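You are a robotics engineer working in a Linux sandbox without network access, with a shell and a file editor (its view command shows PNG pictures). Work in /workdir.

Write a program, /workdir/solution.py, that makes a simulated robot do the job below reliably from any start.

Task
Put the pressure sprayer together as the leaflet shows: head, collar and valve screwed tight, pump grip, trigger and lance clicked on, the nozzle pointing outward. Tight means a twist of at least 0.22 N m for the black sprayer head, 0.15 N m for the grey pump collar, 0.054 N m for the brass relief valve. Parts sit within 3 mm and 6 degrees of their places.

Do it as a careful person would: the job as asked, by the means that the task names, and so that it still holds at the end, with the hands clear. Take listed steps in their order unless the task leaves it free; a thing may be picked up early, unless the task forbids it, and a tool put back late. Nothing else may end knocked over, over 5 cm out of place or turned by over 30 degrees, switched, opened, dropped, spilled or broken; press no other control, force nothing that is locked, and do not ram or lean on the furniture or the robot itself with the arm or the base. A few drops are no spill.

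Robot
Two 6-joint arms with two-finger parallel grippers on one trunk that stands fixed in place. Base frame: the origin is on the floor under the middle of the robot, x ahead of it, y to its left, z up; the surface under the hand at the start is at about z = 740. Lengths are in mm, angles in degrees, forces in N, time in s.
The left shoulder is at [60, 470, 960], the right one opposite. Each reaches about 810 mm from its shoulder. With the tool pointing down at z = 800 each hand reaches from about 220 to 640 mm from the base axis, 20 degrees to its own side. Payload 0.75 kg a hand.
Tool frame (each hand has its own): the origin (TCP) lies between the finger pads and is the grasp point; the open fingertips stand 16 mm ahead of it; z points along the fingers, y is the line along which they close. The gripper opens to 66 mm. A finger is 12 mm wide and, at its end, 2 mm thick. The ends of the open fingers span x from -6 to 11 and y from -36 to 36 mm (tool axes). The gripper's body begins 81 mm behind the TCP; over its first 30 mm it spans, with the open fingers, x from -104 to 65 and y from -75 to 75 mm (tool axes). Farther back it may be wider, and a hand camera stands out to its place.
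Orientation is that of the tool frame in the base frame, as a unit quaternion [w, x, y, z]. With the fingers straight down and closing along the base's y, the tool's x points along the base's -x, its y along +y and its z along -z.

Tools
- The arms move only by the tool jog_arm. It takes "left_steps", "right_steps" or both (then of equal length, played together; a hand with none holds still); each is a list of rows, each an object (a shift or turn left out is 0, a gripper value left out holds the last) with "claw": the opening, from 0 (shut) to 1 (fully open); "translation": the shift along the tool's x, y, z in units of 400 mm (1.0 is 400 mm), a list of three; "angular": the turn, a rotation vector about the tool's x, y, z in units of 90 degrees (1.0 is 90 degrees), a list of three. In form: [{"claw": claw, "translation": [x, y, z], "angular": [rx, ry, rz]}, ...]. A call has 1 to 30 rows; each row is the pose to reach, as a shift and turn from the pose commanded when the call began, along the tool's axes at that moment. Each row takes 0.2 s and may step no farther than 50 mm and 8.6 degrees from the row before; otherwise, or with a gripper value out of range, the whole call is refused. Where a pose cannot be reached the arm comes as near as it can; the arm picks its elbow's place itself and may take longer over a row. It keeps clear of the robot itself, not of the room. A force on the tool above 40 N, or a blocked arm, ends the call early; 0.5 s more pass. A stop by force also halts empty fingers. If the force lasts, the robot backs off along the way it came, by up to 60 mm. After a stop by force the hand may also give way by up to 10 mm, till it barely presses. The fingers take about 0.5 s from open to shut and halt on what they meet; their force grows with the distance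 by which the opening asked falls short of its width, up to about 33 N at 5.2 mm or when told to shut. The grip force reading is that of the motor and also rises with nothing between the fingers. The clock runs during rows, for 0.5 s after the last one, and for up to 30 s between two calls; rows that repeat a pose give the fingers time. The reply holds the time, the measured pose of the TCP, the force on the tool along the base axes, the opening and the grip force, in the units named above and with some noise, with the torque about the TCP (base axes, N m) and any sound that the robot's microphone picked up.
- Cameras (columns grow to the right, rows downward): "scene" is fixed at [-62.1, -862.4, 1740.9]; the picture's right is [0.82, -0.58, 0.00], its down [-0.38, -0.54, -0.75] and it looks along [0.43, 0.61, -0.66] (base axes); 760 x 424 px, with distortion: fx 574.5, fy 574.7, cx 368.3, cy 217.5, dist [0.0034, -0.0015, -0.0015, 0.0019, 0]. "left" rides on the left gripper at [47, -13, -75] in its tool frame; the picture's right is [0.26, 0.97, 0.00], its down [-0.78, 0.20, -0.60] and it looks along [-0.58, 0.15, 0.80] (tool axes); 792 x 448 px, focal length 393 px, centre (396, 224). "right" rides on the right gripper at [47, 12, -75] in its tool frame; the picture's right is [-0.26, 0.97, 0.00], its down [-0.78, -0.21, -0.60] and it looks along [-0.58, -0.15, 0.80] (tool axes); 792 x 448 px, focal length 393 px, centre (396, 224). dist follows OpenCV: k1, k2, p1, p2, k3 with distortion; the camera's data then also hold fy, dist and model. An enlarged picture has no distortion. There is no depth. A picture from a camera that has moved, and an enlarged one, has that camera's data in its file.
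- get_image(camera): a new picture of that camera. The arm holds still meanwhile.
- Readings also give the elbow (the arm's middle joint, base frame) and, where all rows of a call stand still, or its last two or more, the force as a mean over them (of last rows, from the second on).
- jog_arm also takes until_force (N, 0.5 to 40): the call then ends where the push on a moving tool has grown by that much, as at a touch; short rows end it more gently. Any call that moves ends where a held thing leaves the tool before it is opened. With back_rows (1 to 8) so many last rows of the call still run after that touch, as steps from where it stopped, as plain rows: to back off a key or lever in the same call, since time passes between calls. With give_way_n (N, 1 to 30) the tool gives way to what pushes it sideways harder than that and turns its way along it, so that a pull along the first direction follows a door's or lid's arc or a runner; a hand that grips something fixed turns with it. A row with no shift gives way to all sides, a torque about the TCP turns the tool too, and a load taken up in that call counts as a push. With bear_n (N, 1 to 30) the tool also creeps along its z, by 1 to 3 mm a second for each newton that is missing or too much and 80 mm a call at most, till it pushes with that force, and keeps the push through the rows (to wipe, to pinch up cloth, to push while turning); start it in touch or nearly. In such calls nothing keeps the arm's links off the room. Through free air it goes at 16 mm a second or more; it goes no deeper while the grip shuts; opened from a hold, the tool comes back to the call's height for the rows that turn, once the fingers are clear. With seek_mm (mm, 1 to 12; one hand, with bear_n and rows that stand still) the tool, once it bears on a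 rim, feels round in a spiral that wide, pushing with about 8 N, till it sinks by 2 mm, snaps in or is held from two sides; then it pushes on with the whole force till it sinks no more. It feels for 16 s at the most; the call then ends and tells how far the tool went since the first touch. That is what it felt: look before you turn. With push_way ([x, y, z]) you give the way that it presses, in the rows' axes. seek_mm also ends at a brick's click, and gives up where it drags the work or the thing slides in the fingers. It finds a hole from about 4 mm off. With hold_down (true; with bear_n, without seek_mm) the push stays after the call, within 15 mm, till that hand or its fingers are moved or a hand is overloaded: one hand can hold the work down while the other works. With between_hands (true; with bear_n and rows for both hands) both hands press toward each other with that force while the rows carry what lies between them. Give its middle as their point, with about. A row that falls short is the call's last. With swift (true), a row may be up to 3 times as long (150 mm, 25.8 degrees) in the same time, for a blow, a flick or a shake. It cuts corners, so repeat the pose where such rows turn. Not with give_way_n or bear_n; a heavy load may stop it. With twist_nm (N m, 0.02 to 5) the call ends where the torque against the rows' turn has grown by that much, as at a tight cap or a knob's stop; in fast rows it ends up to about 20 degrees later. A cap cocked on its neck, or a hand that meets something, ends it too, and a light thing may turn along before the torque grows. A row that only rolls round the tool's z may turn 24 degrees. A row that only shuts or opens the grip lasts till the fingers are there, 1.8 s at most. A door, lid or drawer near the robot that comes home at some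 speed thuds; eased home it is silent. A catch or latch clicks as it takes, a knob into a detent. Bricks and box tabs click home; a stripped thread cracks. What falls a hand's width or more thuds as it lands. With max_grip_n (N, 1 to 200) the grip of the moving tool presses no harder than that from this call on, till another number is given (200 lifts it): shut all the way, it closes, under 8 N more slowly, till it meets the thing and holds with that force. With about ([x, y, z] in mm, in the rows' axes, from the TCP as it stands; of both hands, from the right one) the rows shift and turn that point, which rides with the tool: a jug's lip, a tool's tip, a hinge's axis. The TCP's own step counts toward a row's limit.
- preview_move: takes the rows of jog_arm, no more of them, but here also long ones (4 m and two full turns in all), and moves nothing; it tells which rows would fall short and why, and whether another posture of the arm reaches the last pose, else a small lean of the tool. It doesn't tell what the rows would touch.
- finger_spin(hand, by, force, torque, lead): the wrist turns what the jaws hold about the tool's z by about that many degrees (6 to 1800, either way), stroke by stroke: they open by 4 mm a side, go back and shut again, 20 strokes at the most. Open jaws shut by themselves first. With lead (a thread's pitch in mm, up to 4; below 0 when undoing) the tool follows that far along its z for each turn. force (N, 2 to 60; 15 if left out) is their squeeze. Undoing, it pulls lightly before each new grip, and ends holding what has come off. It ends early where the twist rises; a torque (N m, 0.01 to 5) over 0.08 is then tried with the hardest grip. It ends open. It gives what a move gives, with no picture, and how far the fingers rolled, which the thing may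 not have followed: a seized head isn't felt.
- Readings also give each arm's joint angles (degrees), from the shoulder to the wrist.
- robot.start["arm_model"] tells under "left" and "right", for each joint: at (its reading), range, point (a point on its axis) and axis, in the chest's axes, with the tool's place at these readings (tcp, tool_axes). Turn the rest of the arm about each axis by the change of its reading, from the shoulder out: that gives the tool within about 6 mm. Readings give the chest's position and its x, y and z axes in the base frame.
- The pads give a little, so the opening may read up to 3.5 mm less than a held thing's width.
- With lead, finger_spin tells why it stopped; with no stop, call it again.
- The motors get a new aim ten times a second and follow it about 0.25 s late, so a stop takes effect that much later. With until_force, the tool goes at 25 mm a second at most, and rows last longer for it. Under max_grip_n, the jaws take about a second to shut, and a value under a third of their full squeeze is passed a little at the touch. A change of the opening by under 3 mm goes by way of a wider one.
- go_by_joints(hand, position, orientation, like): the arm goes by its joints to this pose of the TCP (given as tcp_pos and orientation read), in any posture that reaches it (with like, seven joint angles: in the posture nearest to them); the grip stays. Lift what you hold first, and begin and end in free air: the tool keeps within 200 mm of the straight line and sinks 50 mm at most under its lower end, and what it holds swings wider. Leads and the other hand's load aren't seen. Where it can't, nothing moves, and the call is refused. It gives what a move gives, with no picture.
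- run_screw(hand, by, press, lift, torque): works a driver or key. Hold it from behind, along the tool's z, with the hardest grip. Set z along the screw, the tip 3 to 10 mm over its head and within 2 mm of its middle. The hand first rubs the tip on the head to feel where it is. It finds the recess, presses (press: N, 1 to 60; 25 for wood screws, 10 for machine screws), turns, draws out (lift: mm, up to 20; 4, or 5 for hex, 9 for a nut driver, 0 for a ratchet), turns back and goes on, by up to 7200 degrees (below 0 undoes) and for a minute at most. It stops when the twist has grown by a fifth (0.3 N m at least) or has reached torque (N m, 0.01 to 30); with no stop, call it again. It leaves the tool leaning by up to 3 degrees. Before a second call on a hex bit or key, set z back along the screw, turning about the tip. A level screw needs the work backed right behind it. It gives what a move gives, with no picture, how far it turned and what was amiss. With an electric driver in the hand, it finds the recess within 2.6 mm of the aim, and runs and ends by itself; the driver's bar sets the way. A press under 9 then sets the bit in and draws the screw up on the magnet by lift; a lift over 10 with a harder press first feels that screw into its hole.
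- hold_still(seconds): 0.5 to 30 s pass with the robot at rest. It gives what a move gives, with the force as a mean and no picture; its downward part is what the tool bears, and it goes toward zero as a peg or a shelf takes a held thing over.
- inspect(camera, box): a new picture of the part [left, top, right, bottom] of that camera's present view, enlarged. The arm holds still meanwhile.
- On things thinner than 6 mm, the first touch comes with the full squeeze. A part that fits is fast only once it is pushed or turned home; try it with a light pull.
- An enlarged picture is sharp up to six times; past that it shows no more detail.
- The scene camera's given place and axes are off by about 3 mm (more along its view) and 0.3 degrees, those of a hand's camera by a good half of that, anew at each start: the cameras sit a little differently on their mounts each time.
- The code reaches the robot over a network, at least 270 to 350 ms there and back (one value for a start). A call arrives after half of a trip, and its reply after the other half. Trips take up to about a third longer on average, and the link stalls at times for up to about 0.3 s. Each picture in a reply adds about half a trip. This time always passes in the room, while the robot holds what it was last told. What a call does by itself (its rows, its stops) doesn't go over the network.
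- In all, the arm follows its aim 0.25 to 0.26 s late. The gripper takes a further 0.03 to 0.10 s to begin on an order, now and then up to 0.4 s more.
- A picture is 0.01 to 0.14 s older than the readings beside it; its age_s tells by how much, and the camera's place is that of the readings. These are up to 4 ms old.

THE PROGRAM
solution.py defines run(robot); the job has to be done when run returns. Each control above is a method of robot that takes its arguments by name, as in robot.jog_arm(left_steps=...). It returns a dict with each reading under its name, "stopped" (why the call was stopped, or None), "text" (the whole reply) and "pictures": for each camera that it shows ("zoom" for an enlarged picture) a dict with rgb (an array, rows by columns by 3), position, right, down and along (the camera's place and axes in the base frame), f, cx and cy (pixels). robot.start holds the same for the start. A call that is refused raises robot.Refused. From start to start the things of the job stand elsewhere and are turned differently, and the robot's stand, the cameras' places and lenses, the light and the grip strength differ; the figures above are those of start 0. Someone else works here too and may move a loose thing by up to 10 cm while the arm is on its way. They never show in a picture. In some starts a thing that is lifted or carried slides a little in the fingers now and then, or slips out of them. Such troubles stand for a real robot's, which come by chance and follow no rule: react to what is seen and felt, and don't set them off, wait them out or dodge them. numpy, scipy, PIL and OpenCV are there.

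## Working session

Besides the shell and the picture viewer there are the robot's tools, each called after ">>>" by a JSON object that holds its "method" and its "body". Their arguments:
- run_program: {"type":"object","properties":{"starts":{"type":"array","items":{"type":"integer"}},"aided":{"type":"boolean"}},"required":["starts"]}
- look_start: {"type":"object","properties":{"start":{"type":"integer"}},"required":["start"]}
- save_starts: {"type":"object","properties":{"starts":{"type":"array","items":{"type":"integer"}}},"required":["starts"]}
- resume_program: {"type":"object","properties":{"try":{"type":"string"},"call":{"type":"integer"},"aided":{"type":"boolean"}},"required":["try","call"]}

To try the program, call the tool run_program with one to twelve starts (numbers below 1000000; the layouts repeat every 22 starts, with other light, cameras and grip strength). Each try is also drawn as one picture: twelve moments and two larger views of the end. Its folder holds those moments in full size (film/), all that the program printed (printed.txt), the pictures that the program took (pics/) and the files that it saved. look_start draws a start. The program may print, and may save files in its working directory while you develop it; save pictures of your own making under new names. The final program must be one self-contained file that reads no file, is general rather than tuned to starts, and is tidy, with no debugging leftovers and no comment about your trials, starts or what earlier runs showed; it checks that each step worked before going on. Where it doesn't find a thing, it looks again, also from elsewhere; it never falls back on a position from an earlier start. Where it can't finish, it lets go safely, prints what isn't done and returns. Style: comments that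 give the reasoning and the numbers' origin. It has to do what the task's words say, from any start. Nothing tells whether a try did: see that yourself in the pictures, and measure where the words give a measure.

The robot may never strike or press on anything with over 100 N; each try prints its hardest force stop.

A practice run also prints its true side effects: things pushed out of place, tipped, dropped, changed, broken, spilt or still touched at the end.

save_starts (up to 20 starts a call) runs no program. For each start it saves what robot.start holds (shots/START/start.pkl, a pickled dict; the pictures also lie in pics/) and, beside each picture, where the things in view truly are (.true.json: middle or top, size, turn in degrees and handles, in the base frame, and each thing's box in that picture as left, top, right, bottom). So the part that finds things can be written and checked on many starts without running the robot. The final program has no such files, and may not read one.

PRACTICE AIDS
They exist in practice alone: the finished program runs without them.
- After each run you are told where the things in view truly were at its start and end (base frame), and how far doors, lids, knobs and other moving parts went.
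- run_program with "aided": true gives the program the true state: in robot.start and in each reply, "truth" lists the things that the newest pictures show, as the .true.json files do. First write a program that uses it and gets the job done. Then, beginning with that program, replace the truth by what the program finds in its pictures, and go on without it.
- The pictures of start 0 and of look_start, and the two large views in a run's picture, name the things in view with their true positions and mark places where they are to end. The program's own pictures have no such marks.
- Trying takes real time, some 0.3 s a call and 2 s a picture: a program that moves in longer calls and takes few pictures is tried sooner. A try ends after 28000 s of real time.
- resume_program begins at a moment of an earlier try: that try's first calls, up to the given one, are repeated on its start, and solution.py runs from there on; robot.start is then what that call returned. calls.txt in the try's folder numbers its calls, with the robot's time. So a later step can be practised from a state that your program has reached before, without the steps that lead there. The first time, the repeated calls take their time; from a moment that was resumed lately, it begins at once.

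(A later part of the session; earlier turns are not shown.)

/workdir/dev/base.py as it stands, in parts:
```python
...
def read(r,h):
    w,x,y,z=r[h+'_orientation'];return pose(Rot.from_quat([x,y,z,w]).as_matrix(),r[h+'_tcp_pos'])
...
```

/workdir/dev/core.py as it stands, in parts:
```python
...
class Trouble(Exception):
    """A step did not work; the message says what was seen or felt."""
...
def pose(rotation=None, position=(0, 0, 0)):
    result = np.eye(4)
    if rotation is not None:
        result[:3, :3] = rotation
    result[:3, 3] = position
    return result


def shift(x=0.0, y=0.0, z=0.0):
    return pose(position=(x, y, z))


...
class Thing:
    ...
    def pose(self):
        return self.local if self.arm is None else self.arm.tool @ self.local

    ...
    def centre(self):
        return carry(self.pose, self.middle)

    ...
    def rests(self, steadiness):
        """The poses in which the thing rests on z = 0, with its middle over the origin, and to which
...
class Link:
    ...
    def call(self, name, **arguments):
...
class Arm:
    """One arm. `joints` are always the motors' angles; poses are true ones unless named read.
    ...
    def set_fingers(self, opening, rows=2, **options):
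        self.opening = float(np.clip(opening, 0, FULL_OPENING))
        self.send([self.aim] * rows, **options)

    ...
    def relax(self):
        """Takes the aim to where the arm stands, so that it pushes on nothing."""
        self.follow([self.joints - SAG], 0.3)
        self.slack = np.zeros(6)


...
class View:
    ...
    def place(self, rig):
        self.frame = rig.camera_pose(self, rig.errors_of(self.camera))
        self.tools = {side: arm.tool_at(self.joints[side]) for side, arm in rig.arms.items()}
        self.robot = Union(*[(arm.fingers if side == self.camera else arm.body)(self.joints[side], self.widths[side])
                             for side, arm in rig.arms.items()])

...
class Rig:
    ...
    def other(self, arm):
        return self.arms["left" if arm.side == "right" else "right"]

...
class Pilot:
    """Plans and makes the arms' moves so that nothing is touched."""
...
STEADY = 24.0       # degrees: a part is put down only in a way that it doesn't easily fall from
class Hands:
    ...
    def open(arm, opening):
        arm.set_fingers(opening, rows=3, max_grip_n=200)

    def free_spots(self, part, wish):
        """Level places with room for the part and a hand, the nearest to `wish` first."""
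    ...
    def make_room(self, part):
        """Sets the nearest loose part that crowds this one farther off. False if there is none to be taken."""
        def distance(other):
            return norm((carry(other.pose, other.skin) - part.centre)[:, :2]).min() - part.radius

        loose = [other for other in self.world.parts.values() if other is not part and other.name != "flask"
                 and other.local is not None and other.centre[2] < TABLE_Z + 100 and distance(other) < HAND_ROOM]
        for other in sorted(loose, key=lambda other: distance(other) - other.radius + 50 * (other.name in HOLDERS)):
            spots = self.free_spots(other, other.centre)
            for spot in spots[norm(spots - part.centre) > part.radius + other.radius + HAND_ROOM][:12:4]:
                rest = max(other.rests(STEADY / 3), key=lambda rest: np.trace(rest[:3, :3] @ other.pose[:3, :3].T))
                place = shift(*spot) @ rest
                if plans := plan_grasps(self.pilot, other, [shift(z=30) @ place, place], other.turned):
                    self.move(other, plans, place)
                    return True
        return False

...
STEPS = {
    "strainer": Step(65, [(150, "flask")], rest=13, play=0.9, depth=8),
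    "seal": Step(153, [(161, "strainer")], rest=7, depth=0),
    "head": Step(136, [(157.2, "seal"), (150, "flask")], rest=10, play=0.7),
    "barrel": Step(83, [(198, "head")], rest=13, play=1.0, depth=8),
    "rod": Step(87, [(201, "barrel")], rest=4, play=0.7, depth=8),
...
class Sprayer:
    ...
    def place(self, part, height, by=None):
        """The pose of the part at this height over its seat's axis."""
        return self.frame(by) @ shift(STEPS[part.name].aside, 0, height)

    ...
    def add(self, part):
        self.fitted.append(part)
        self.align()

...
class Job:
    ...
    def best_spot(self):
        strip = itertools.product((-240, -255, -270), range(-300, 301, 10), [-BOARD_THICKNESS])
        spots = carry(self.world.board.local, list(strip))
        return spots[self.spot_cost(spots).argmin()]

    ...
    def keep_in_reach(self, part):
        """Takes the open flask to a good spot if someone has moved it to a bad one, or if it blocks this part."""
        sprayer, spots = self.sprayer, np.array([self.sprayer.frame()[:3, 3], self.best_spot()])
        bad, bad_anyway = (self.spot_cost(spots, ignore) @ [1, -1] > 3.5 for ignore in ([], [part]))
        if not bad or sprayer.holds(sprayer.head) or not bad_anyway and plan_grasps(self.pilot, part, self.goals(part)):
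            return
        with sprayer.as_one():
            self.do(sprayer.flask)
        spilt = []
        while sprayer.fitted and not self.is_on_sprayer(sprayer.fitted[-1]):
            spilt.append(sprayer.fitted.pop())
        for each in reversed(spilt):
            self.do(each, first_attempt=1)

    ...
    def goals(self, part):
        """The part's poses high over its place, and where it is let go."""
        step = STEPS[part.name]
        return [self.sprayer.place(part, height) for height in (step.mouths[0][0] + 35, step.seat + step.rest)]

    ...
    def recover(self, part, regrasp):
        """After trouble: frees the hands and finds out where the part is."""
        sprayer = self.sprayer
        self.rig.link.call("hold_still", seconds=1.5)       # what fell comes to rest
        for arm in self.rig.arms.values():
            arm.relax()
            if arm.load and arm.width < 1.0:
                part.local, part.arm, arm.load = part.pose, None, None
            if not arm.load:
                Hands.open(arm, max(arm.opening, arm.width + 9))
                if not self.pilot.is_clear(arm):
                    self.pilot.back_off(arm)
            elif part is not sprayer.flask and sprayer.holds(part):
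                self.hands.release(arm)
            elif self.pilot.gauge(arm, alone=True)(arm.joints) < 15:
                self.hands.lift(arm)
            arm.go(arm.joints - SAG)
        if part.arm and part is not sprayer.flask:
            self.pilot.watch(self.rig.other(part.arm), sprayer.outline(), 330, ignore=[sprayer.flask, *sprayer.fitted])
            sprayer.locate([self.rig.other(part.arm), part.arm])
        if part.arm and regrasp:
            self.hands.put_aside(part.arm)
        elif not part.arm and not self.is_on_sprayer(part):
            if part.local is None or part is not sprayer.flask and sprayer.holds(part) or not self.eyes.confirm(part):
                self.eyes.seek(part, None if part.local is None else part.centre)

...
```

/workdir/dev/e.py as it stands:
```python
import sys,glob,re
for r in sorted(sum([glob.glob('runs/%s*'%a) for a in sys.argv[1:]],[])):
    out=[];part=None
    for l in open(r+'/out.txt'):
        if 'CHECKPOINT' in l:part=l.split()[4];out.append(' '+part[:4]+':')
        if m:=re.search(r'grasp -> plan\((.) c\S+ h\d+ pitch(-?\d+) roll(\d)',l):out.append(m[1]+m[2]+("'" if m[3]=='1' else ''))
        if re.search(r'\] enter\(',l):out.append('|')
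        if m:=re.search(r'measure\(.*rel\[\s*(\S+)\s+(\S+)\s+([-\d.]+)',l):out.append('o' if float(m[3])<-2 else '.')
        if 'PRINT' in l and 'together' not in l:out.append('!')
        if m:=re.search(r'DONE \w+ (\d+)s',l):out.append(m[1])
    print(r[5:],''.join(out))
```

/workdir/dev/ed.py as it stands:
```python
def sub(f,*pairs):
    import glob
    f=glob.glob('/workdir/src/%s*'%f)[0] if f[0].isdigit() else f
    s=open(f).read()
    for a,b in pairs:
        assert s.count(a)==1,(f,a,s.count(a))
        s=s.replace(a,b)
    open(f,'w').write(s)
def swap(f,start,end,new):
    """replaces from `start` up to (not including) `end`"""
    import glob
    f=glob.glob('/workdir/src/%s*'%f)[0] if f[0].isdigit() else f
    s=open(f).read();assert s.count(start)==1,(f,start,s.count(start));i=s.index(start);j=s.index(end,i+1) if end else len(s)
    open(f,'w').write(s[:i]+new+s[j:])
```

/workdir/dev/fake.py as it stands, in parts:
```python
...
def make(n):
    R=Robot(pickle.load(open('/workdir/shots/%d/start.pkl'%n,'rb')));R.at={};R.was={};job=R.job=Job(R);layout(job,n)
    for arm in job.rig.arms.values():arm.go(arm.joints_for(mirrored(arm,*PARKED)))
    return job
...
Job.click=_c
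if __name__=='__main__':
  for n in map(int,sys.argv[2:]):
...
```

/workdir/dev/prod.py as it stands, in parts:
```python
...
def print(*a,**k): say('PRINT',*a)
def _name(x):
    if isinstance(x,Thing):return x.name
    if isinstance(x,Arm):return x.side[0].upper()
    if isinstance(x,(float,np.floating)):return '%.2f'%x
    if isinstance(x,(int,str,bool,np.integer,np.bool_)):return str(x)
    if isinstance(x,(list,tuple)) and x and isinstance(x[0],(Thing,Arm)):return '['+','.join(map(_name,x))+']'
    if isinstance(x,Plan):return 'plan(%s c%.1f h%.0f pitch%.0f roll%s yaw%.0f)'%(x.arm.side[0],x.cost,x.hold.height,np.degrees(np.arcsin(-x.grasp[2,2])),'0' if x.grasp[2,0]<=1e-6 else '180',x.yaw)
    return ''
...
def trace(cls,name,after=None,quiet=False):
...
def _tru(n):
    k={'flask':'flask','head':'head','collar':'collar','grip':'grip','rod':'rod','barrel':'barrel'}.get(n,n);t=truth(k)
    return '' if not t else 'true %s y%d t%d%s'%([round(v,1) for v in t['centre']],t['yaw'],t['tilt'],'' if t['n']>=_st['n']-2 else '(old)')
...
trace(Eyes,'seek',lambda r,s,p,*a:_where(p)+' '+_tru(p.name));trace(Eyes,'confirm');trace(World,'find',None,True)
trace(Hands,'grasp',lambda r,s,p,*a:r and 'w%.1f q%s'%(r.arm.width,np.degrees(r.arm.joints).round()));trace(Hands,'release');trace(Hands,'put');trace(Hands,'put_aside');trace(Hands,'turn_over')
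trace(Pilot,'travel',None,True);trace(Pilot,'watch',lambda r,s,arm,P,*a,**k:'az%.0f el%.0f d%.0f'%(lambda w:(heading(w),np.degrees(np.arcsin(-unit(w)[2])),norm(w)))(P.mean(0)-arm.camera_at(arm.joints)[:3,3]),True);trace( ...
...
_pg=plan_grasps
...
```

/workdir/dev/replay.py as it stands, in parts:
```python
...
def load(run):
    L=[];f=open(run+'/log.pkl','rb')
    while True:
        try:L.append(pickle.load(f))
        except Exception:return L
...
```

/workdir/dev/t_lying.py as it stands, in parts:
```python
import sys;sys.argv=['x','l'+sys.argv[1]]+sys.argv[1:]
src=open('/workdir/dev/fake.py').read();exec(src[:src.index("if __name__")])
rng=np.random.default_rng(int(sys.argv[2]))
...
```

```bash
cd /workdir && cat > /tmp/e1.py <<'EOF'
from ed import *
sub('90',('''        self.rig.link.call("hold_still", seconds=1.5)       # what fell comes to rest
        for arm in self.rig.arms.values():
            arm.relax()
''','''        self.rig.link.call("hold_still", seconds=1.5)       # what fell comes to rest
        for arm in self.rig.arms.values():
            if arm.load not in (None, part):                # it was being taken out of the way
                self.recover(arm.load, regrasp=True)
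            arm.relax()
'''),
('''            spilt.append(sprayer.fitted.pop())
''','''            spilt.append(sprayer.fitted.pop())
            spilt[-1].local = None
'''))
sub('75',('''            spots = self.free_spots(other, other.centre)
''','''            spots, axes = self.free_spots(other, other.centre), other.pose[:3, :3] * [not other.turned, 0, 1]
            rest = max(other.rests(STEADY / 3), key=lambda rest: (rest[:3, :3] * axes).sum())       # as it lies now
'''),
('''                rest = max(other.rests(STEADY / 3), key=lambda rest: np.trace(rest[:3, :3] @ other.pose[:3, :3].T))
''',''))
sub('dev/prod.py',("trace(Hands,'turn_over')","trace(Hands,'turn_over');trace(Hands,'make_room')"))
EOF
./py /tmp/e1.py; ./build
(./py dev/t_false.py 044 > /tmp/o1 & ./py dev/t_false.py 040 039 > /tmp/o2; wait); cat /tmp/o1 /tmp/o2 | sed 's/ -[0-9][0-9][0-9.]*\/[0-9.]*//g; s/+0.0\/0.[0-9]*/+/g'
cat > dev/t_plans.py <<'EOF'
import sys;sys.argv=['x','p'+sys.argv[1]]+sys.argv[1:]
src=open('/workdir/dev/fake.py').read();exec(src[:src.index("if __name__")])
for n in map(int,sys.argv[2:]):
    job=make(n);W=job.world;sp=job.sprayer;out=[]
    for p in list(W.parts.values())[:8]:
        if p.name=='flask':place=shift(*job.best_spot());P=_pg(job.pilot,p,[shift(z=30)@place,place]);p.local=place
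        else:P=_pg(job.pilot,p,job.goals(p));p.local=sp.place(p,STEPS[p.name].seat);sp.add(p)
        out.append(p.name[:3]+':'+(_name(P[0])[5:-1].split(' yaw')[0].replace(' pitch','/').replace(' roll180',"'").replace(' roll0','').replace(' ','') if P else 'NONE'))
    builtins.print(n,*out,flush=True)
EOF
(./py dev/t_plans.py $(seq 0 2 21) > /tmp/o1 & ./py dev/t_plans.py $(seq 1 2 21) > /tmp/o2; wait); cat /tmp/o1 /tmp/o2 | sort -n
```

```text
barrel there + + + + + + + + + +
barrel absent
seal there + + + + + + + + + + +
seal absent
strainer there + + + + + + + + + + + +
strainer absent
barrel there + + + + + + + + + + + + + + + + + + + + + + + +
barrel absent
seal there + + + + + + + + + + + + + + + + + + + + + + + +
seal absent
strainer there + + + + + + + + + + + + + + + + + + + + + + + +
strainer absent
0 fla:lc0.6h144/60' str:rc3.8h86/10' sea:lc2.8h2/90 hea:lc0.3h34/80 bar:lc1.4h116/50 rod:rc0.8h133/60 col:rc1.4h9/60 gri:rc0.4h20/70
1 fla:lc0.7h144/60' str:lc1.0h86/70' sea:lc2.3h2/90 hea:lc0.3h34/80 bar:lc1.1h116/60' rod:rc0.8h133/60 col:lc1.1h9/80 gri:rc0.5h20/80
2 fla:rc0.7h144/60 str:lc1.0h86/90 sea:lc3.7h2/90 hea:rc3.2h41/40 bar:lc1.5h116/50 rod:rc1.1h133/50 col:rc1.0h9/70 gri:rc0.8h20/70
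3 fla:rc0.8h144/60 str:lc1.5h86/60 sea:lc3.8h2/90 hea:lc0.3h34/70 bar:lc1.1h116/60 rod:rc0.8h133/60 col:rc1.0h9/80 gri:rc0.4h20/80
4 fla:lc0.7h144/60' str:lc1.2h86/70' sea:lc2.4h2/90 hea:lc0.9h34/50 bar:lc1.2h116/60 rod:rc0.8h133/60 col:rc1.1h9/80 gri:rc1.0h20/70
5 fla:rc0.7h144/60 str:lc1.0h86/70' sea:lc3.3h2/70' hea:lc0.8h34/60 bar:lc1.1h116/60 rod:rc1.1h133/50 col:rc1.3h9/70 gri:rc0.9h20/60
6 fla:lc0.7h144/60 str:lc1.5h86/70 sea:lc3.4h2/80 hea:lc0.5h34/70 bar:lc1.2h116/60 rod:rc0.8h133/60 col:rc1.4h9/60 gri:rc0.9h20/70
7 fla:lc0.7h144/60' str:lc1.1h86/70' sea:lc2.5h2/90 hea:lc0.3h34/70 bar:lc1.1h116/60 rod:rc0.8h133/60 col:lc1.0h9/70 gri:rc2.1h20/45
8 fla:lc0.7h144/60 str:lc1.7h86/50' sea:lc2.7h2/90 hea:lc0.4h34/70 bar:lc1.5h116/50 rod:rc0.8h133/60 col:rc1.0h9/70 gri:lc2.0h20/40
9 fla:rc0.6h144/60' str:rc1.2h86/70' sea:lc4.3h2/90 hea:lc0.3h34/80 bar:lc1.1h116/60 rod:rc0.8h133/60 col:rc1.0h9/80 gri:rc0.5h20/80
10 fla:rc0.6h144/60' str:lc1.2h86/70 sea:lc2.4h2/90 hea:lc0.4h34/80 bar:lc1.1h116/60 rod:rc0.8h133/60 col:rc1.1h9/80 gri:rc1.1h20/50
11 fla:lc0.7h144/60 str:lc1.2h86/70 sea:lc2.4h2/90 hea:lc0.3h34/80 bar:lc1.2h116/60 rod:rc0.8h133/60 col:rc1.0h9/70 gri:rc0.4h20/70
12 fla:lc0.6h144/60' str:rc1.7h86/60' sea:lc2.5h2/90 hea:lc3.8h60/45' bar:lc1.1h116/60 rod:rc0.8h133/60 col:rc1.1h9/80 gri:rc0.4h20/70
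13 fla:lc1.1h144/50 str:lc1.2h86/70' sea:lc2.4h2/90 hea:lc0.3h34/70 bar:lc1.1h116/60 rod:rc0.8h133/60 col:lc1.0h9/70 gri:rc0.9h20/80
14 fla:lc0.7h144/60 str:lc1.2h86/70 sea:lc2.6h2/90 hea:lc3.9h60/45' bar:lc1.5h116/45 rod:rc0.8h133/60 col:rc1.1h9/80 gri:rc0.4h20/80
15 fla:lc0.7h144/60 str:lc1.3h86/70 sea:lc2.7h2/90 hea:lc0.3h34/80 bar:lc1.1h116/60 rod:rc0.8h133/60 col:lc1.0h9/70 gri:rc0.6h20/70
16 fla:lc0.7h144/60 str:lc2.8h86/35' sea:lc4.3h2/90 hea:lc0.3h34/80 bar:lc1.2h116/60 rod:rc0.8h133/60 col:rc1.4h9/60 gri:rc0.6h20/80
17 fla:lc0.6h144/60' str:lc2.8h86/30' sea:lc2.3h2/90 hea:lc0.3h34/70 bar:lc1.0h116/60' rod:rc1.0h133/50 col:rc1.4h9/60 gri:rc2.6h20/10
18 fla:lc0.6h144/60' str:lc1.0h86/70' sea:lc2.3h2/90 hea:lc0.7h34/60 bar:lc1.8h116/40' rod:rc0.8h133/60 col:rc1.1h9/80 gri:rc1.1h20/50
19 fla:rc0.6h144/60' str:lc1.0h86/90 sea:lc2.6h2/90 hea:lc0.3h34/80 bar:lc1.9h116/40' rod:rc0.8h133/60 col:rc1.0h9/80 gri:rc0.4h20/70
20 fla:rc0.6h144/60' str:lc2.2h86/40' sea:lc2.8h2/90 hea:lc0.3h34/80 bar:lc1.2h116/60 rod:rc0.8h133/60 col:rc1.0h9/80 gri:rc0.4h20/70
21 fla:lc0.7h144/60' str:lc1.0h86/90 sea:lc3.9h2/80 hea:lc4.2h60/40' bar:lc1.1h116/60' rod:rc1.1h133/50 col:rc2.2h9/70' gri:rc0.5h20/70
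```

```bash
cd /workdir && (timeout 560 ./py dev/t_lying.py 1 8 flask head lance > /tmp/o1 2>&1 & timeout 560 ./py dev/t_lying.py 2 6 strainer barrel rod collar grip valve trigger > /tmp/o2 2>&1; wait); cat /tmp/o1 /tmp/o2
```

```text
flask ok180(38) 
   FAIL 11 [610. 100.] t102 h-0 no grasp reaches the flask where it lies (28)
 ok180(42) ok101(2) ok180(37) ok101(2) ok180(39) ok101(20)
head ok180(58) ok90(4) ok180(33) ok90(6) ok180(64) ok90(7) ok180(51) ok90(4)
strainer ok180(33) ok90(27) ok180(16) ok90(5) 
   FAIL 0 [461.  32.] t180 h-90 there is no free way for the left arm (32)
 ok90(6)
barrel 
   FAIL 2 [520. -30.] t180 h-90 no grasp reaches the barrel where it lies (51)
 ok90(6) 
   FAIL 2 [610.  60.] t180 h-90 no grasp reaches the barrel where it lies (5)
 ok90(4) 
   FAIL 4 [610. 280.] t180 h-90 no grasp reaches the barrel where it lies (10)
 ok90(4)
rod ok90(4) ok90(5) ok90(4) ok90(3) ok90(12) ok90(7)
collar ok180(42) ok90(5) ok180(42) ok90(6) ok180(22) ok90(5)
grip ok180(48) ok90(3) ok59(4) ok180(27) ok90(7) ok59(5)
```

```bash
cd /workdir && cat > dev/x_drop.py <<'EOF'

# practice only: lets parts fall in mid-carry, to exercise the recovery
DROP=0.4;_drop={'seen':set(),'now':None,'rng':None}
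_fly=Pilot.fly;_send=Arm.send
def _fly2(arm,waypoints):
    rng=_drop['rng']=_drop['rng'] or np.random.default_rng(int(abs(arm.errors).sum()*1e6))
    if arm.load and arm.load.name not in _drop['seen']:
        _drop['seen'].add(arm.load.name)
        if rng.uniform()<DROP:_drop['now']=rng.uniform(0.1,0.8)
    _fly(arm,waypoints)
def _send2(arm,aims,openings=None,**k):
    if _drop['now'] is None:return _send(arm,aims,openings,**k)
    n=max(1,min(14,int(_drop['now']*len(aims))));_drop['now']=None;w=arm.width
    _send(arm,aims[:n+1],[0]*n+[min(66,w+8)]);arm.set_fingers(0,rows=3)
    say('INJECT',arm.load.name,'row %d/%d'%(n,len(aims)),arm.load.centre.round(),_tru(arm.load.name))
    raise Trouble('injected drop')
Pilot.fly=staticmethod(_fly2);Arm.send=_send2
EOF
./build dev/prod.py dev/x_drop.py
```

```text
(no output)
```

>>> {"method": "run_program", "body": {"starts": [171,175,176,178,179,182,184,185,188,190], "aided": true}}

```text
start 171: the program ran to its end; ended at 2107 s after 1220 calls; force stops 0; side effects: none; picture: runs/046_start171/film.png
truly, at the start (base frame, mm): teal sprayer flask middle [421.0, 78.0, 821.0], turned -88.0 degrees; white strainer tube middle [692.0, 52.0, 797.0], turned -122.0 degrees; red neck seal middle [520.0, 320.0, 759.0], turned -90.0 degrees; brass pump barrel middle [480.0, 168.0, 808.0], turned 105.0 degrees; piston rod middle [520.0, -40.0, 820.0], turned -90.0 degrees; black sprayer head middle [699.0, 334.0, 780.0], turned -143.0 degrees; grey pump collar middle [459.0, -281.0, 758.0], turned -166.0 degrees; yellow pump grip middle [427.0, -85.0, 759.0], turned 91.0 degrees; brass relief valve middle [432.0, -22.0, 752.0], turned -100.0 degrees; red thumb trigger middle [472.0, -141.0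, 760.0], turned -6.0 degrees; brass spray lance middle [630.0, -235.0, 789.0], turned -90.0 degrees; sprayer kit board middle [610.0, 90.0, 776.0], turned -90.0 degrees
truly, at the end (base frame, mm): teal sprayer flask middle [352.0, 61.0, 815.0], turned -86.0 degrees; white strainer tube middle [353.0, 61.0, 853.0], turned 29.0 degrees; red neck seal middle [353.0, 61.0, 895.0], turned -14.0 degrees; brass pump barrel middle [352.0, 60.0, 882.0], turned -123.0 degrees; piston rod middle [352.0, 61.0, 898.0], turned -127.0 degrees; black sprayer head middle [355.0, 78.0, 907.0], turned -99.0 degrees; grey pump collar middle [352.0, 61.0, 937.0], turned -165.0 degrees; yellow pump grip middle [352.0, 61.0, 969.0], turned -44.0 degrees; red thumb trigger middle [363.0, 130.0, 924.0], turned -77.0 degrees; brass spray lance middle [342.0, -5.0, 945.0], turned -98.0 degrees

start 175: the program ran to its end; ended at 2267 s after 1403 calls; force stops 0; side effects: none; picture: runs/046_start175/film.png
truly, at the start (base frame, mm): teal sprayer flask middle [633.0, 311.0, 824.0], turned 101.0 degrees; white strainer tube middle [471.0, 352.0, 797.0], turned -31.0 degrees; red neck seal middle [520.0, 270.0, 759.0], turned -90.0 degrees; brass pump barrel middle [493.0, 446.0, 808.0], turned -48.0 degrees; piston rod middle [520.0, -90.0, 820.0], turned -90.0 degrees; black sprayer head middle [703.0, 96.0, 780.0], turned -122.0 degrees; grey pump collar middle [440.0, -151.0, 755.0], turned -176.0 degrees; yellow pump grip middle [467.0, -40.0, 764.0], turned -24.0 degrees; brass relief valve middle [481.0, 93.0, 761.0], turned 67.0 degrees; red thumb trigger middle [714.0, -306.0, 760.0], turned -32.0 degrees; brass spray lance middle [630.0, -285.0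, 789.0], turned -90.0 degrees; sprayer kit board middle [610.0, 40.0, 776.0], turned -90.0 degrees
truly, at the end (base frame, mm):

start 176: the program ran to its end; ended at 2182 s after 1205 calls; force stops 0; side effects: none; picture: runs/046_start176/film.png
truly, at the start (base frame, mm): teal sprayer flask middle [446.0, 37.0, 824.0], turned -162.0 degrees; white strainer tube middle [355.0, -130.0, 759.0], turned 61.0 degrees; red neck seal middle [471.0, 232.0, 759.0], turned -90.0 degrees; brass pump barrel middle [686.0, 148.0, 808.0], turned -175.0 degrees; piston rod middle [474.0, -128.0, 820.0], turned -90.0 degrees; black sprayer head middle [527.0, 416.0, 780.0], turned 173.0 degrees; grey pump collar middle [672.0, -153.0, 758.0], turned -77.0 degrees; yellow pump grip middle [541.0, -71.0, 764.0], turned 121.0 degrees; brass relief valve middle [519.0, -231.0, 761.0], turned 78.0 degrees; red thumb trigger middle [418.0, -300.0, 760.0], turned -129.0 degrees; brass spray lance middle [585.0, -322.0, 789.0], turned -90.0 degrees; sprayer kit board middle [563.0, 3.0, 776.0], turned -90.0 degrees
truly, at the end (base frame, mm): teal sprayer flask middle [296.0, 53.0, 815.0], turned -46.0 degrees; piston rod middle [296.0, 53.0, 898.0], turned -33.0 degrees; black sprayer head middle [294.0, 71.0, 907.0], turned -81.0 degrees; grey pump collar middle [296.0, 53.0, 937.0], turned 156.0 degrees; yellow pump grip middle [296.0, 53.0, 969.0], turned -96.0 degrees; brass relief valve middle [290.0, 93.0, 925.0], turned -30.0 degrees; red thumb trigger middle [286.0, 122.0, 924.0], turned -47.0 degrees; brass spray lance middle [307.0, -12.0, 945.0], turned -81.0 degrees

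start 178: the program ran to its end; ended at 2228 s after 1164 calls; force stops 0; side effects: none; picture: runs/046_start178/film.png
truly, at the start (base frame, mm): teal sprayer flask middle [469.0, -71.0, 824.0], turned -17.0 degrees; white strainer tube middle [461.0, 357.0, 797.0], turned 133.0 degrees; red neck seal middle [470.0, 170.0, 759.0], turned -90.0 degrees; brass pump barrel middle [675.0, 143.0, 808.0], turned -137.0 degrees; piston rod middle [470.0, -190.0, 820.0], turned -90.0 degrees; black sprayer head middle [637.0, -30.0, 780.0], turned 22.0 degrees; grey pump collar middle [544.0, -200.0, 758.0], turned 161.0 degrees; yellow pump grip middle [493.0, -331.0, 764.0], turned 78.0 degrees; brass relief valve middle [377.0, -14.0, 752.0], turned 40.0 degrees; red thumb trigger middle [516.0, -407.0, 760.0], turned 115.0 degrees; brass spray lance middle [580.0, -385.0, 789.0], turned -90.0 degrees
truly, at the end (base frame, mm): teal sprayer flask middle [252.0, 92.0, 815.0], turned 42.0 degrees; red neck seal middle [251.0, 92.0, 895.0], turned -152.0 degrees; piston rod middle [253.0, 92.0, 898.0], turned -146.0 degrees; black sprayer head middle [251.0, 110.0, 907.0], turned -85.0 degrees; grey pump collar middle [252.0, 92.0, 937.0], turned -110.0 degrees; yellow pump grip middle [253.0, 92.0, 970.0], turned 142.0 degrees; brass relief valve middle [249.0, 132.0, 925.0], turned 96.0 degrees; brass spray lance middle [508.0, -228.0, 756.0], turned -40.0 degrees

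start 179: the program ran to its end; ended at 2209 s after 1192 calls; force stops 0; side effects: none; picture: runs/046_start179/film.png
truly, at the start (base frame, mm): teal sprayer flask middle [575.0, -30.0, 824.0], turned -136.0 degrees; white strainer tube middle [679.0, 234.0, 797.0], turned 151.0 degrees; red neck seal middle [470.0, 170.0, 759.0], turned -90.0 degrees; brass pump barrel middle [539.0, 304.0, 808.0], turned 132.0 degrees; piston rod middle [470.0, -190.0, 820.0], turned -90.0 degrees; black sprayer head middle [575.0, 126.0, 780.0], turned -4.0 degrees; grey pump collar middle [417.0, -103.0, 758.0], turned 29.0 degrees; yellow pump grip middle [492.0, -332.0, 764.0], turned -9.0 degrees; brass relief valve middle [667.0, -135.0, 761.0], turned -141.0 degrees; red thumb trigger middle [574.0, -463.0, 760.0], turned -177.0 degrees; brass spray lance middle [580.0, -385.0, 789.0], turned -90.0 degrees; sprayer kit board middle [560.0, -60.0, 776.0], turned -90.0 degrees
truly, at the end (base frame, mm): teal sprayer flask middle [285.0, -37.0, 815.0], turned 41.0 degrees; brass pump barrel middle [285.0, -37.0, 882.0], turned 4.0 degrees; black sprayer head middle [280.0, -54.0, 907.0], turned 75.0 degrees; grey pump collar middle [285.0, -37.0, 937.0], turned 92.0 degrees; yellow pump grip middle [284.0, -37.0, 969.0], turned 19.0 degrees; brass relief valve middle [275.0, -75.0, 925.0], turned -122.0 degrees; red thumb trigger middle [267.0, -104.0, 924.0], turned -147.0 degrees; brass spray lance middle [301.0, 27.0, 945.0], turned 76.0 degrees

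start 182: the program ran to its end; ended at 1313 s after 567 calls; force stops 0; side effects: none; picture: runs/046_start182/film.png
truly, at the start (base frame, mm): teal sprayer flask middle [615.0, 98.0, 824.0], turned 95.0 degrees; white strainer tube middle [673.0, 235.0, 797.0], turned 100.0 degrees; red neck seal middle [470.0, 270.0, 759.0], turned -90.0 degrees; brass pump barrel middle [509.0, 136.0, 808.0], turned 177.0 degrees; piston rod middle [470.0, -90.0, 820.0], turned -90.0 degrees; black sprayer head middle [380.0, 155.0, 776.0], turned 95.0 degrees; grey pump collar middle [657.0, -125.0, 758.0], turned 60.0 degrees; yellow pump grip middle [652.0, -297.0, 764.0], turned 98.0 degrees; brass relief valve middle [510.0, -103.0, 761.0], turned 16.0 degrees; red thumb trigger middle [374.0, 27.0, 751.0], turned -85.0 degrees; brass spray lance middle [580.0, -285.0, 789.0], turned -90.0 degrees; sprayer kit board middle [560.0, 40.0, 776.0], turned -90.0 degrees
truly, at the end (base frame, mm): teal sprayer flask middle [282.0, -82.0, 815.0], turned -72.0 degrees; brass pump barrel middle [386.0, -37.0, 760.0], turned 135.0 degrees; piston rod middle [610.0, 39.0, 820.0], turned -45.0 degrees; black sprayer head middle [299.0, -78.0, 907.0], turned -167.0 degrees; grey pump collar middle [657.0, -125.0, 758.0], turned 60.0 degrees; yellow pump grip middle [652.0, -297.0, 764.0], turned 98.0 degrees; brass relief valve middle [550.0, -20.0, 761.0], turned 59.0 degrees; red thumb trigger middle [371.0, 128.0, 750.0], turned -90.0 degrees; brass spray lance middle [580.0, -285.0, 789.0], turned -90.0 degrees

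start 184: the program ran to its end; ended at 251 s after 97 calls; force stops 0; side effects: none; picture: runs/046_start184/film.png
truly, at the start (base frame, mm): teal sprayer flask middle [488.0, -18.0, 824.0], turned -113.0 degrees; white strainer tube middle [636.0, 86.0, 797.0], turned 74.0 degrees; red neck seal middle [472.0, 224.0, 759.0], turned -91.0 degrees; brass pump barrel middle [702.0, 158.0, 808.0], turned -166.0 degrees; piston rod middle [466.0, -136.0, 820.0], turned -91.0 degrees; black sprayer head middle [696.0, 266.0, 780.0], turned 157.0 degrees; grey pump collar middle [561.0, -184.0, 758.0], turned 169.0 degrees; yellow pump grip middle [619.0, 1.0, 764.0], turned 103.0 degrees; brass relief valve middle [435.0, -338.0, 761.0], turned -5.0 degrees; red thumb trigger middle [554.0, -255.0, 760.0], turned -39.0 degrees; brass spray lance middle [572.0, -333.0, 789.0], turned -91.0 degrees
truly, at the end (base frame, mm): teal sprayer flask middle [488.0, -18.0, 824.0], turned -113.0 degrees; white strainer tube middle [636.0, 86.0, 797.0], turned 74.0 degrees; red neck seal middle [472.0, 224.0, 759.0], turned -91.0 degrees; brass pump barrel middle [702.0, 158.0, 808.0], turned -166.0 degrees; piston rod middle [466.0, -136.0, 820.0], turned -91.0 degrees; black sprayer head middle [696.0, 266.0, 780.0], turned 157.0 degrees; grey pump collar middle [561.0, -184.0, 758.0], turned 169.0 degrees; yellow pump grip middle [619.0, 1.0, 764.0], turned 103.0 degrees; brass relief valve middle [435.0, -338.0, 761.0], turned -5.0 degrees; red thumb trigger middle [554.0, -255.0, 760.0], turned -39.0 degrees; brass spray lance middle [572.0, -333.0, 789.0], turned -91.0 degrees

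start 185: the program ran to its end; ended at 2544 s after 1360 calls; force stops 0; side effects: none; picture: runs/046_start185/film.png
truly, at the start (base frame, mm): teal sprayer flask middle [379.0, -27.0, 822.0], turned 57.0 degrees; white strainer tube middle [531.0, -166.0, 797.0], turned -112.0 degrees; red neck seal middle [470.0, 170.0, 759.0], turned -90.0 degrees; brass pump barrel middle [539.0, 153.0, 808.0], turned 92.0 degrees; piston rod middle [470.0, -190.0, 820.0], turned -90.0 degrees; black sprayer head middle [541.0, 316.0, 780.0], turned 11.0 degrees; grey pump collar middle [499.0, -357.0, 758.0], turned -159.0 degrees; yellow pump grip middle [408.0, -371.0, 764.0], turned -175.0 degrees; brass relief valve middle [686.0, -164.0, 761.0], turned 146.0 degrees; red thumb trigger middle [693.0, -97.0, 760.0], turned 176.0 degrees; brass spray lance middle [580.0, -385.0, 789.0], turned -90.0 degrees; sprayer kit board middle [560.0, -60.0, 776.0], turned -90.0 degrees
truly, at the end (base frame, mm): teal sprayer flask middle [269.0, -51.0, 815.0], turned 43.0 degrees; brass pump barrel middle [268.0, -51.0, 882.0], turned -96.0 degrees; piston rod middle [269.0, -51.0, 898.0], turned 119.0 degrees; black sprayer head middle [280.0, -38.0, 907.0], turned -131.0 degrees; grey pump collar middle [269.0, -51.0, 937.0], turned -166.0 degrees; yellow pump grip middle [269.0, -51.0, 969.0], turned -153.0 degrees; brass relief valve middle [295.0, -21.0, 925.0], turned 78.0 degrees; red thumb trigger middle [315.0, 1.0, 924.0], turned 88.0 degrees; brass spray lance middle [225.0, -101.0, 945.0], turned -131.0 degrees

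start 188: the program ran to its end; ended at 2184 s after 1251 calls; force stops 0; side effects: none; picture: runs/046_start188/film.png
truly, at the start (base frame, mm): teal sprayer flask middle [386.0, 118.0, 822.0], turned -64.0 degrees; white strainer tube middle [634.0, -107.0, 797.0], turned -65.0 degrees; red neck seal middle [473.0, 271.0, 759.0], turned -90.0 degrees; brass pump barrel middle [654.0, 307.0, 808.0], turned -130.0 degrees; piston rod middle [474.0, -89.0, 820.0], turned -90.0 degrees; black sprayer head middle [708.0, 177.0, 780.0], turned 117.0 degrees; grey pump collar middle [476.0, -344.0, 758.0], turned -127.0 degrees; yellow pump grip middle [560.0, -121.0, 764.0], turned 77.0 degrees; brass relief valve middle [670.0, -254.0, 761.0], turned -122.0 degrees; red thumb trigger middle [474.0, -172.0, 760.0], turned -111.0 degrees; brass spray lance middle [585.0, -284.0, 789.0], turned -90.0 degrees; sprayer kit board middle [564.0, 41.0, 776.0], turned -90.0 degrees
truly, at the end (base frame, mm): teal sprayer flask middle [311.0, -94.0, 815.0], turned 50.0 degrees; black sprayer head middle [294.0, -88.0, 907.0], turned -19.0 degrees; grey pump collar middle [311.0, -94.0, 937.0], turned -7.0 degrees; yellow pump grip middle [311.0, -93.0, 970.0], turned -1.0 degrees; brass relief valve middle [273.0, -81.0, 925.0], turned 113.0 degrees; red thumb trigger middle [245.0, -71.0, 924.0], turned -117.0 degrees; brass spray lance middle [374.0, -115.0, 945.0], turned -18.0 degrees

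start 190: the program ran to its end; ended at 2258 s after 1214 calls; force stops 0; side effects: none; picture: runs/046_start190/film.png
truly, at the start (base frame, mm): teal sprayer flask middle [515.0, -8.0, 824.0], turned -90.0 degrees; white strainer tube middle [592.0, 178.0, 797.0], turned 37.0 degrees; red neck seal middle [471.0, 222.0, 759.0], turned -90.0 degrees; brass pump barrel middle [708.0, 162.0, 808.0], turned 112.0 degrees; piston rod middle [469.0, -138.0, 820.0], turned -90.0 degrees; black sprayer head middle [632.0, 11.0, 780.0], turned 69.0 degrees; grey pump collar middle [461.0, -366.0, 758.0], turned 53.0 degrees; yellow pump grip middle [580.0, -179.0, 764.0], turned -88.0 degrees; brass relief valve middle [403.0, 22.0, 761.0], turned -17.0 degrees; red thumb trigger middle [671.0, -190.0, 760.0], turned 141.0 degrees; brass spray lance middle [578.0, -334.0, 789.0], turned -90.0 degrees; sprayer kit board middle [560.0, -8.0, 776.0], turned -90.0 degrees
truly, at the end (base frame, mm): teal sprayer flask middle [285.0, -58.0, 815.0], turned 165.0 degrees; white strainer tube middle [285.0, -59.0, 853.0], turned -128.0 degrees; red neck seal middle [285.0, -59.0, 895.0], turned -109.0 degrees; brass pump barrel middle [285.0, -58.0, 882.0], turned -74.0 degrees; piston rod middle [285.0, -59.0, 898.0], turned 94.0 degrees; black sprayer head middle [282.0, -76.0, 907.0], turned 79.0 degrees; grey pump collar middle [285.0, -58.0, 937.0], turned 166.0 degrees; yellow pump grip middle [285.0, -59.0, 969.0], turned -177.0 degrees; red thumb trigger middle [272.0, -127.0, 924.0], turned -168.0 degrees; brass spray lance middle [297.0, 7.0, 945.0], turned 80.0 degrees
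```

```bash
cd /workdir && ./build && ./py dev/e.py 046; grep "INJECT\|PRINT\|CRASH" runs/046*/out.txt | grep -v "injected drop" | sed 's/runs.046_start//; s/.out.txt//; s/ p[0-9]* [0-9]*s//' | cut -c1-150
```

```text
046_start171  flas:l60'!l60'136 stra:l30'!l35'|.o150 seal:l90...91 head:l70!l90|.o|.o317 barr:l60'|.o77 rod:l60|.o77 coll:r60!r60|.o|.o280 grip:r40|.o78 valv:r70!r70|...o564 trig:r80|.o62 lanc:r75|.o178
046_start175  flas:l60'84 stra:l90!l20'|.o130 seal:l90!l90...182 head:l35'|.o|.o274 barr:l60'!l60'|.o154 rod:r50|.o88 coll:r70!r70|............!r60|.o|............!|.o|............!r60|.o|............!|.o|............!!
046_start176  flas:l60'!l60'150 stra:r35'|.o76 seal:l90..o112 head:l80|.....o|.o286 barr:l50!l10'|.o149 rod:r60!r60|.o148 coll:r50!l60|.o|.o268 grip:r70|.o84 valv:r60|.o427 trig:r60!r50|.o165 lanc:r80|.o213
046_start178  flas:r60!l60'138 stra:l90|.o53 seal:l90...104 head:r40|...o...o|.o337 barr:l50|.o70 rod:r50|.o70 coll:r70!r70|.o|.o274 grip:r60!r60|oo158 valv:r20'|.o442 trig:r50|.o76 lanc:r80!!!!!!!
046_start179  flas:r6070 stra:l60!l60'|.o160 seal:l90!l70'...217 head:l70!l80|.o|.o424 barr:l60!l10'|.o156 rod:r60|.o76 coll:r80|...o|...o230 grip:r80|.o78 valv:r60|.o405 trig:r80|.o70 lanc:r90|...o207
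046_start182  flas:l6075 stra:l70|.o84 seal:l90...117 head:l70|.o|.o294 barr:l60!l80!l10'l50r60!!!!!
046_start184 !
046_start185  flas:r60'!r60'140 stra:r70'|.o60 seal:l90...104 head:l80!l80|...o|.o372 barr:l60!l60|.o141 rod:r60|.o77 coll:r80|.o|...o237 grip:r80!r80|.o149 valv:r50!r20'|...o!603 trig:r45!r30|.o!r80275 lanc:r80!r40'|.o!278
046_start188  flas:l60'!r60'156 stra:r60'|.o74 seal:l90!l90...199 head:l45'!l50|.o|.o386 barr:l60|...o.o124 rod:r60|.o76 coll:r80|.o|.o189 grip:r70!r70|.o146 valv:r60!r10|.o545 trig:r80|.o67 lanc:r90|.o120
046_start190  flas:r60'!l35'170 stra:l70|.o70 seal:l90...113 head:l45'!l70|.o|.o365 barr:l45|.o72 rod:r60!r60|.o182 coll:r80|.o|.o209 grip:r80|.o97 valv:r70!l-20'r30'|.o601 trig:r60|.o87 lanc:r90|...o187
171:[71] INJECT flask row 4/8 [364.  71. 854.] true [389.0, 72.0, 815.0] y-103 t0
171:[138] INJECT strainer row 14/83 [ 655.   56. 1181.] true [611.0, 84.0, 768.0] y-109 t87
171:[275] INJECT head row 14/25 [505. 117. 925.] true [515.0, 133.0, 780.0] y-169 t0
171:[559] INJECT collar row 14/29 [ 449. -156.  984.] true [446.0, -171.0, 756.0] y-173 t23
171:[783] INJECT valve row 14/55 [ 557. -322.  888.] true [559.0, -302.0, 761.0] y-91 t0
171:[1216] PRINT The sprayer is put together.
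175:[95] INJECT strainer row 14/29 [448. 193. 926.] true [371.0, 189.0, 759.0] y113 t87
175:[177] INJECT seal row 11/39 [486. 214. 852.] true [485.0, 220.0, 751.0] y-133 t0
175:[424] INJECT barrel row 14/42 [495. 308. 913.] true [494.0, 307.0, 808.0] y-97 t0
175:[570] INJECT collar row 14/38 [435. -93. 984.] true [425.0, -309.0, 749.0] y-95 t180
175:[709] PRINT collar: the collar keeps landing on the rod
175:[923] PRINT collar: the collar keeps landing on the barrel
175:[1069] PRINT collar: the collar keeps landing on the barrel
175:[1218] PRINT collar: the collar keeps landing on the barrel
175:[1389] PRINT collar: the collar keeps landing on the barrel
175:[1389] PRINT Stopped, because the collar would not go on in 6 attempts. Not done: collar, grip, valve, trigger, lance.
176:[71] INJECT flask row 2/8 [380.  32. 848.] true [411.0, 34.0, 824.0] y-155 t0
176:[400] INJECT barrel row 5/21 [566.  63. 912.] true [522.0, 71.0, 764.0] y-157 t88
176:[487] INJECT rod row 8/18 [404. -43. 972.] true [413.0, -60.0, 820.0] y-92 t0
176:[577] INJECT collar row 14/26 [504.  -9. 976.] true [535.0, -21.0, 758.0] y-49 t0
176:[1019] INJECT trigger row 13/17 [401.  17. 947.] true [409.0, -2.0, 760.0] y-131 t0
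176:[1201] PRINT The sprayer is put together.
178:[71] PRINT flask: the right arm was stopped in row 13 (right hand): the held thing left the tool; the commanded pose is now the measured one
178:[526] INJECT collar row 14/25 [438. -16. 970.] true [453.0, -28.0, 758.0] y-165 t0
178:[683] INJECT grip row 5/29 [ 497. -239.  848.] true [495.0, -255.0, 764.0] y93 t0
178:[1089] INJECT lance row 8/23 [ 509. -179.  891.] true [508.0, -228.0, 756.0] y-40 t90
178:[1116] PRINT lance: no grasp reaches the lance where it lies
178:[1127] PRINT lance: no grasp reaches the lance where it lies
178:[1138] PRINT lance: no grasp reaches the lance where it lies
178:[1149] PRINT lance: no grasp reaches the lance where it lies
178:[1160] PRINT lance: no grasp reaches the lance where it lies
178:[1160] PRINT Stopped, because the lance would not go on in 6 attempts. Not done: lance.
179:[93] INJECT strainer row 11/26 [525.  60. 912.] true [493.0, 96.0, 768.0] y85 t87
179:[188] INJECT seal row 2/18 [469. 165. 837.] true [468.0, 170.0, 759.0] y-88 t0
179:[284] INJECT head row 12/18 [345.  -8. 937.] true [357.0, 43.0, 771.0] y-47 t0
179:[498] INJECT barrel row 3/19 [511. 205. 888.] true [528.0, 167.0, 764.0] y-178 t88
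179:[1187] PRINT The sprayer is put together.
182:[360] INJECT barrel row 10/21 [420.  12. 979.] true [386.0, -37.0, 760.0] y135 t94
182:[405] INJECT trigger row 1/8 [378.  55. 793.] true [357.0, 34.0, 751.0] y-89 t90
182:[531] PRINT barrel: no grasp reaches the barrel where it lies
182:[542] PRINT barrel: no grasp reaches the barrel where it lies
182:[553] PRINT barrel: no grasp reaches the barrel where it lies
182:[564] PRINT barrel: no grasp reaches the barrel where it lies
182:[564] PRINT Stopped, because the barrel would not go on in 6 attempts. Not done: barrel, rod, collar, grip, valve, trigger, lance.
184:[93] PRINT Stopped, because the grip is nowhere to be seen on the table. Not done: strainer, seal, head, barrel, rod, collar, grip, valve, trigger
185:[69] INJECT flask row 14/35 [348. -22. 853.] true [367.0, -10.0, 821.0] y112 t7
185:[228] INJECT head row 6/27 [528. 298. 933.] true [505.0, 321.0, 780.0] y19 t0
185:[434] INJECT barrel row 3/21 [530. 159. 908.] true [528.0, 156.0, 808.0] y89 t0
185:[688] INJECT grip row 12/29 [ 411. -205.  904.] true [413.0, -221.0, 764.0] y-124 t0
185:[782] INJECT valve row 14/47 [ 649. -131. 1119.] true [531.0, -119.0, 757.0] y-65 t90
185:[866] PRINT valve: there is no free way for the right arm
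185:[1104] INJECT trigger row 14/40 [ 647.  -65. 1124.] true [565.0, -147.0, 758.0] y155 t55
185:[1183] PRINT trigger: the trigger is not home
185:[1260] INJECT lance row 14/33 [ 508. -273. 1084.] true [468.0, -282.0, 756.0] y-116 t90
185:[1342] PRINT lance: the lance is not home
185:[1355] PRINT The sprayer is put together.
188:[72] INJECT flask row 12/16 [317. -18. 847.] true [329.0, -6.0, 815.0] y-17 t0
188:[186] INJECT seal row 12/17 [360.   7. 913.] true [379.0, 38.0, 742.0] y6 t180
188:[289] INJECT head row 6/25 [651.  99. 906.] true [666.0, 90.0, 780.0] y120 t0
188:[736] INJECT grip row 8/16 [410. -46. 946.] true [424.0, -53.0, 764.0] y93 t0
188:[832] INJECT valve row 9/35 [ 683. -249. 1068.] true [530.0, -219.0, 757.0] y-107 t90
188:[1247] PRINT The sprayer is put together.
190:[77] INJECT flask row 14/21 [318. -18. 906.] true [296.0, 167.0, 779.0] y-173 t104
190:[245] INJECT head row 14/25 [447. -66. 936.] true [473.0, -58.0, 787.0] y84 t10
190:[471] INJECT rod row 13/20 [ 332.  -68. 1013.] true [347.0, -72.0, 811.0] y-53 t0
190:[755] INJECT valve row 11/17 [366. -24. 994.] true [370.0, -24.0, 748.0] y-39 t90
190:[1210] PRINT The sprayer is put together.
```

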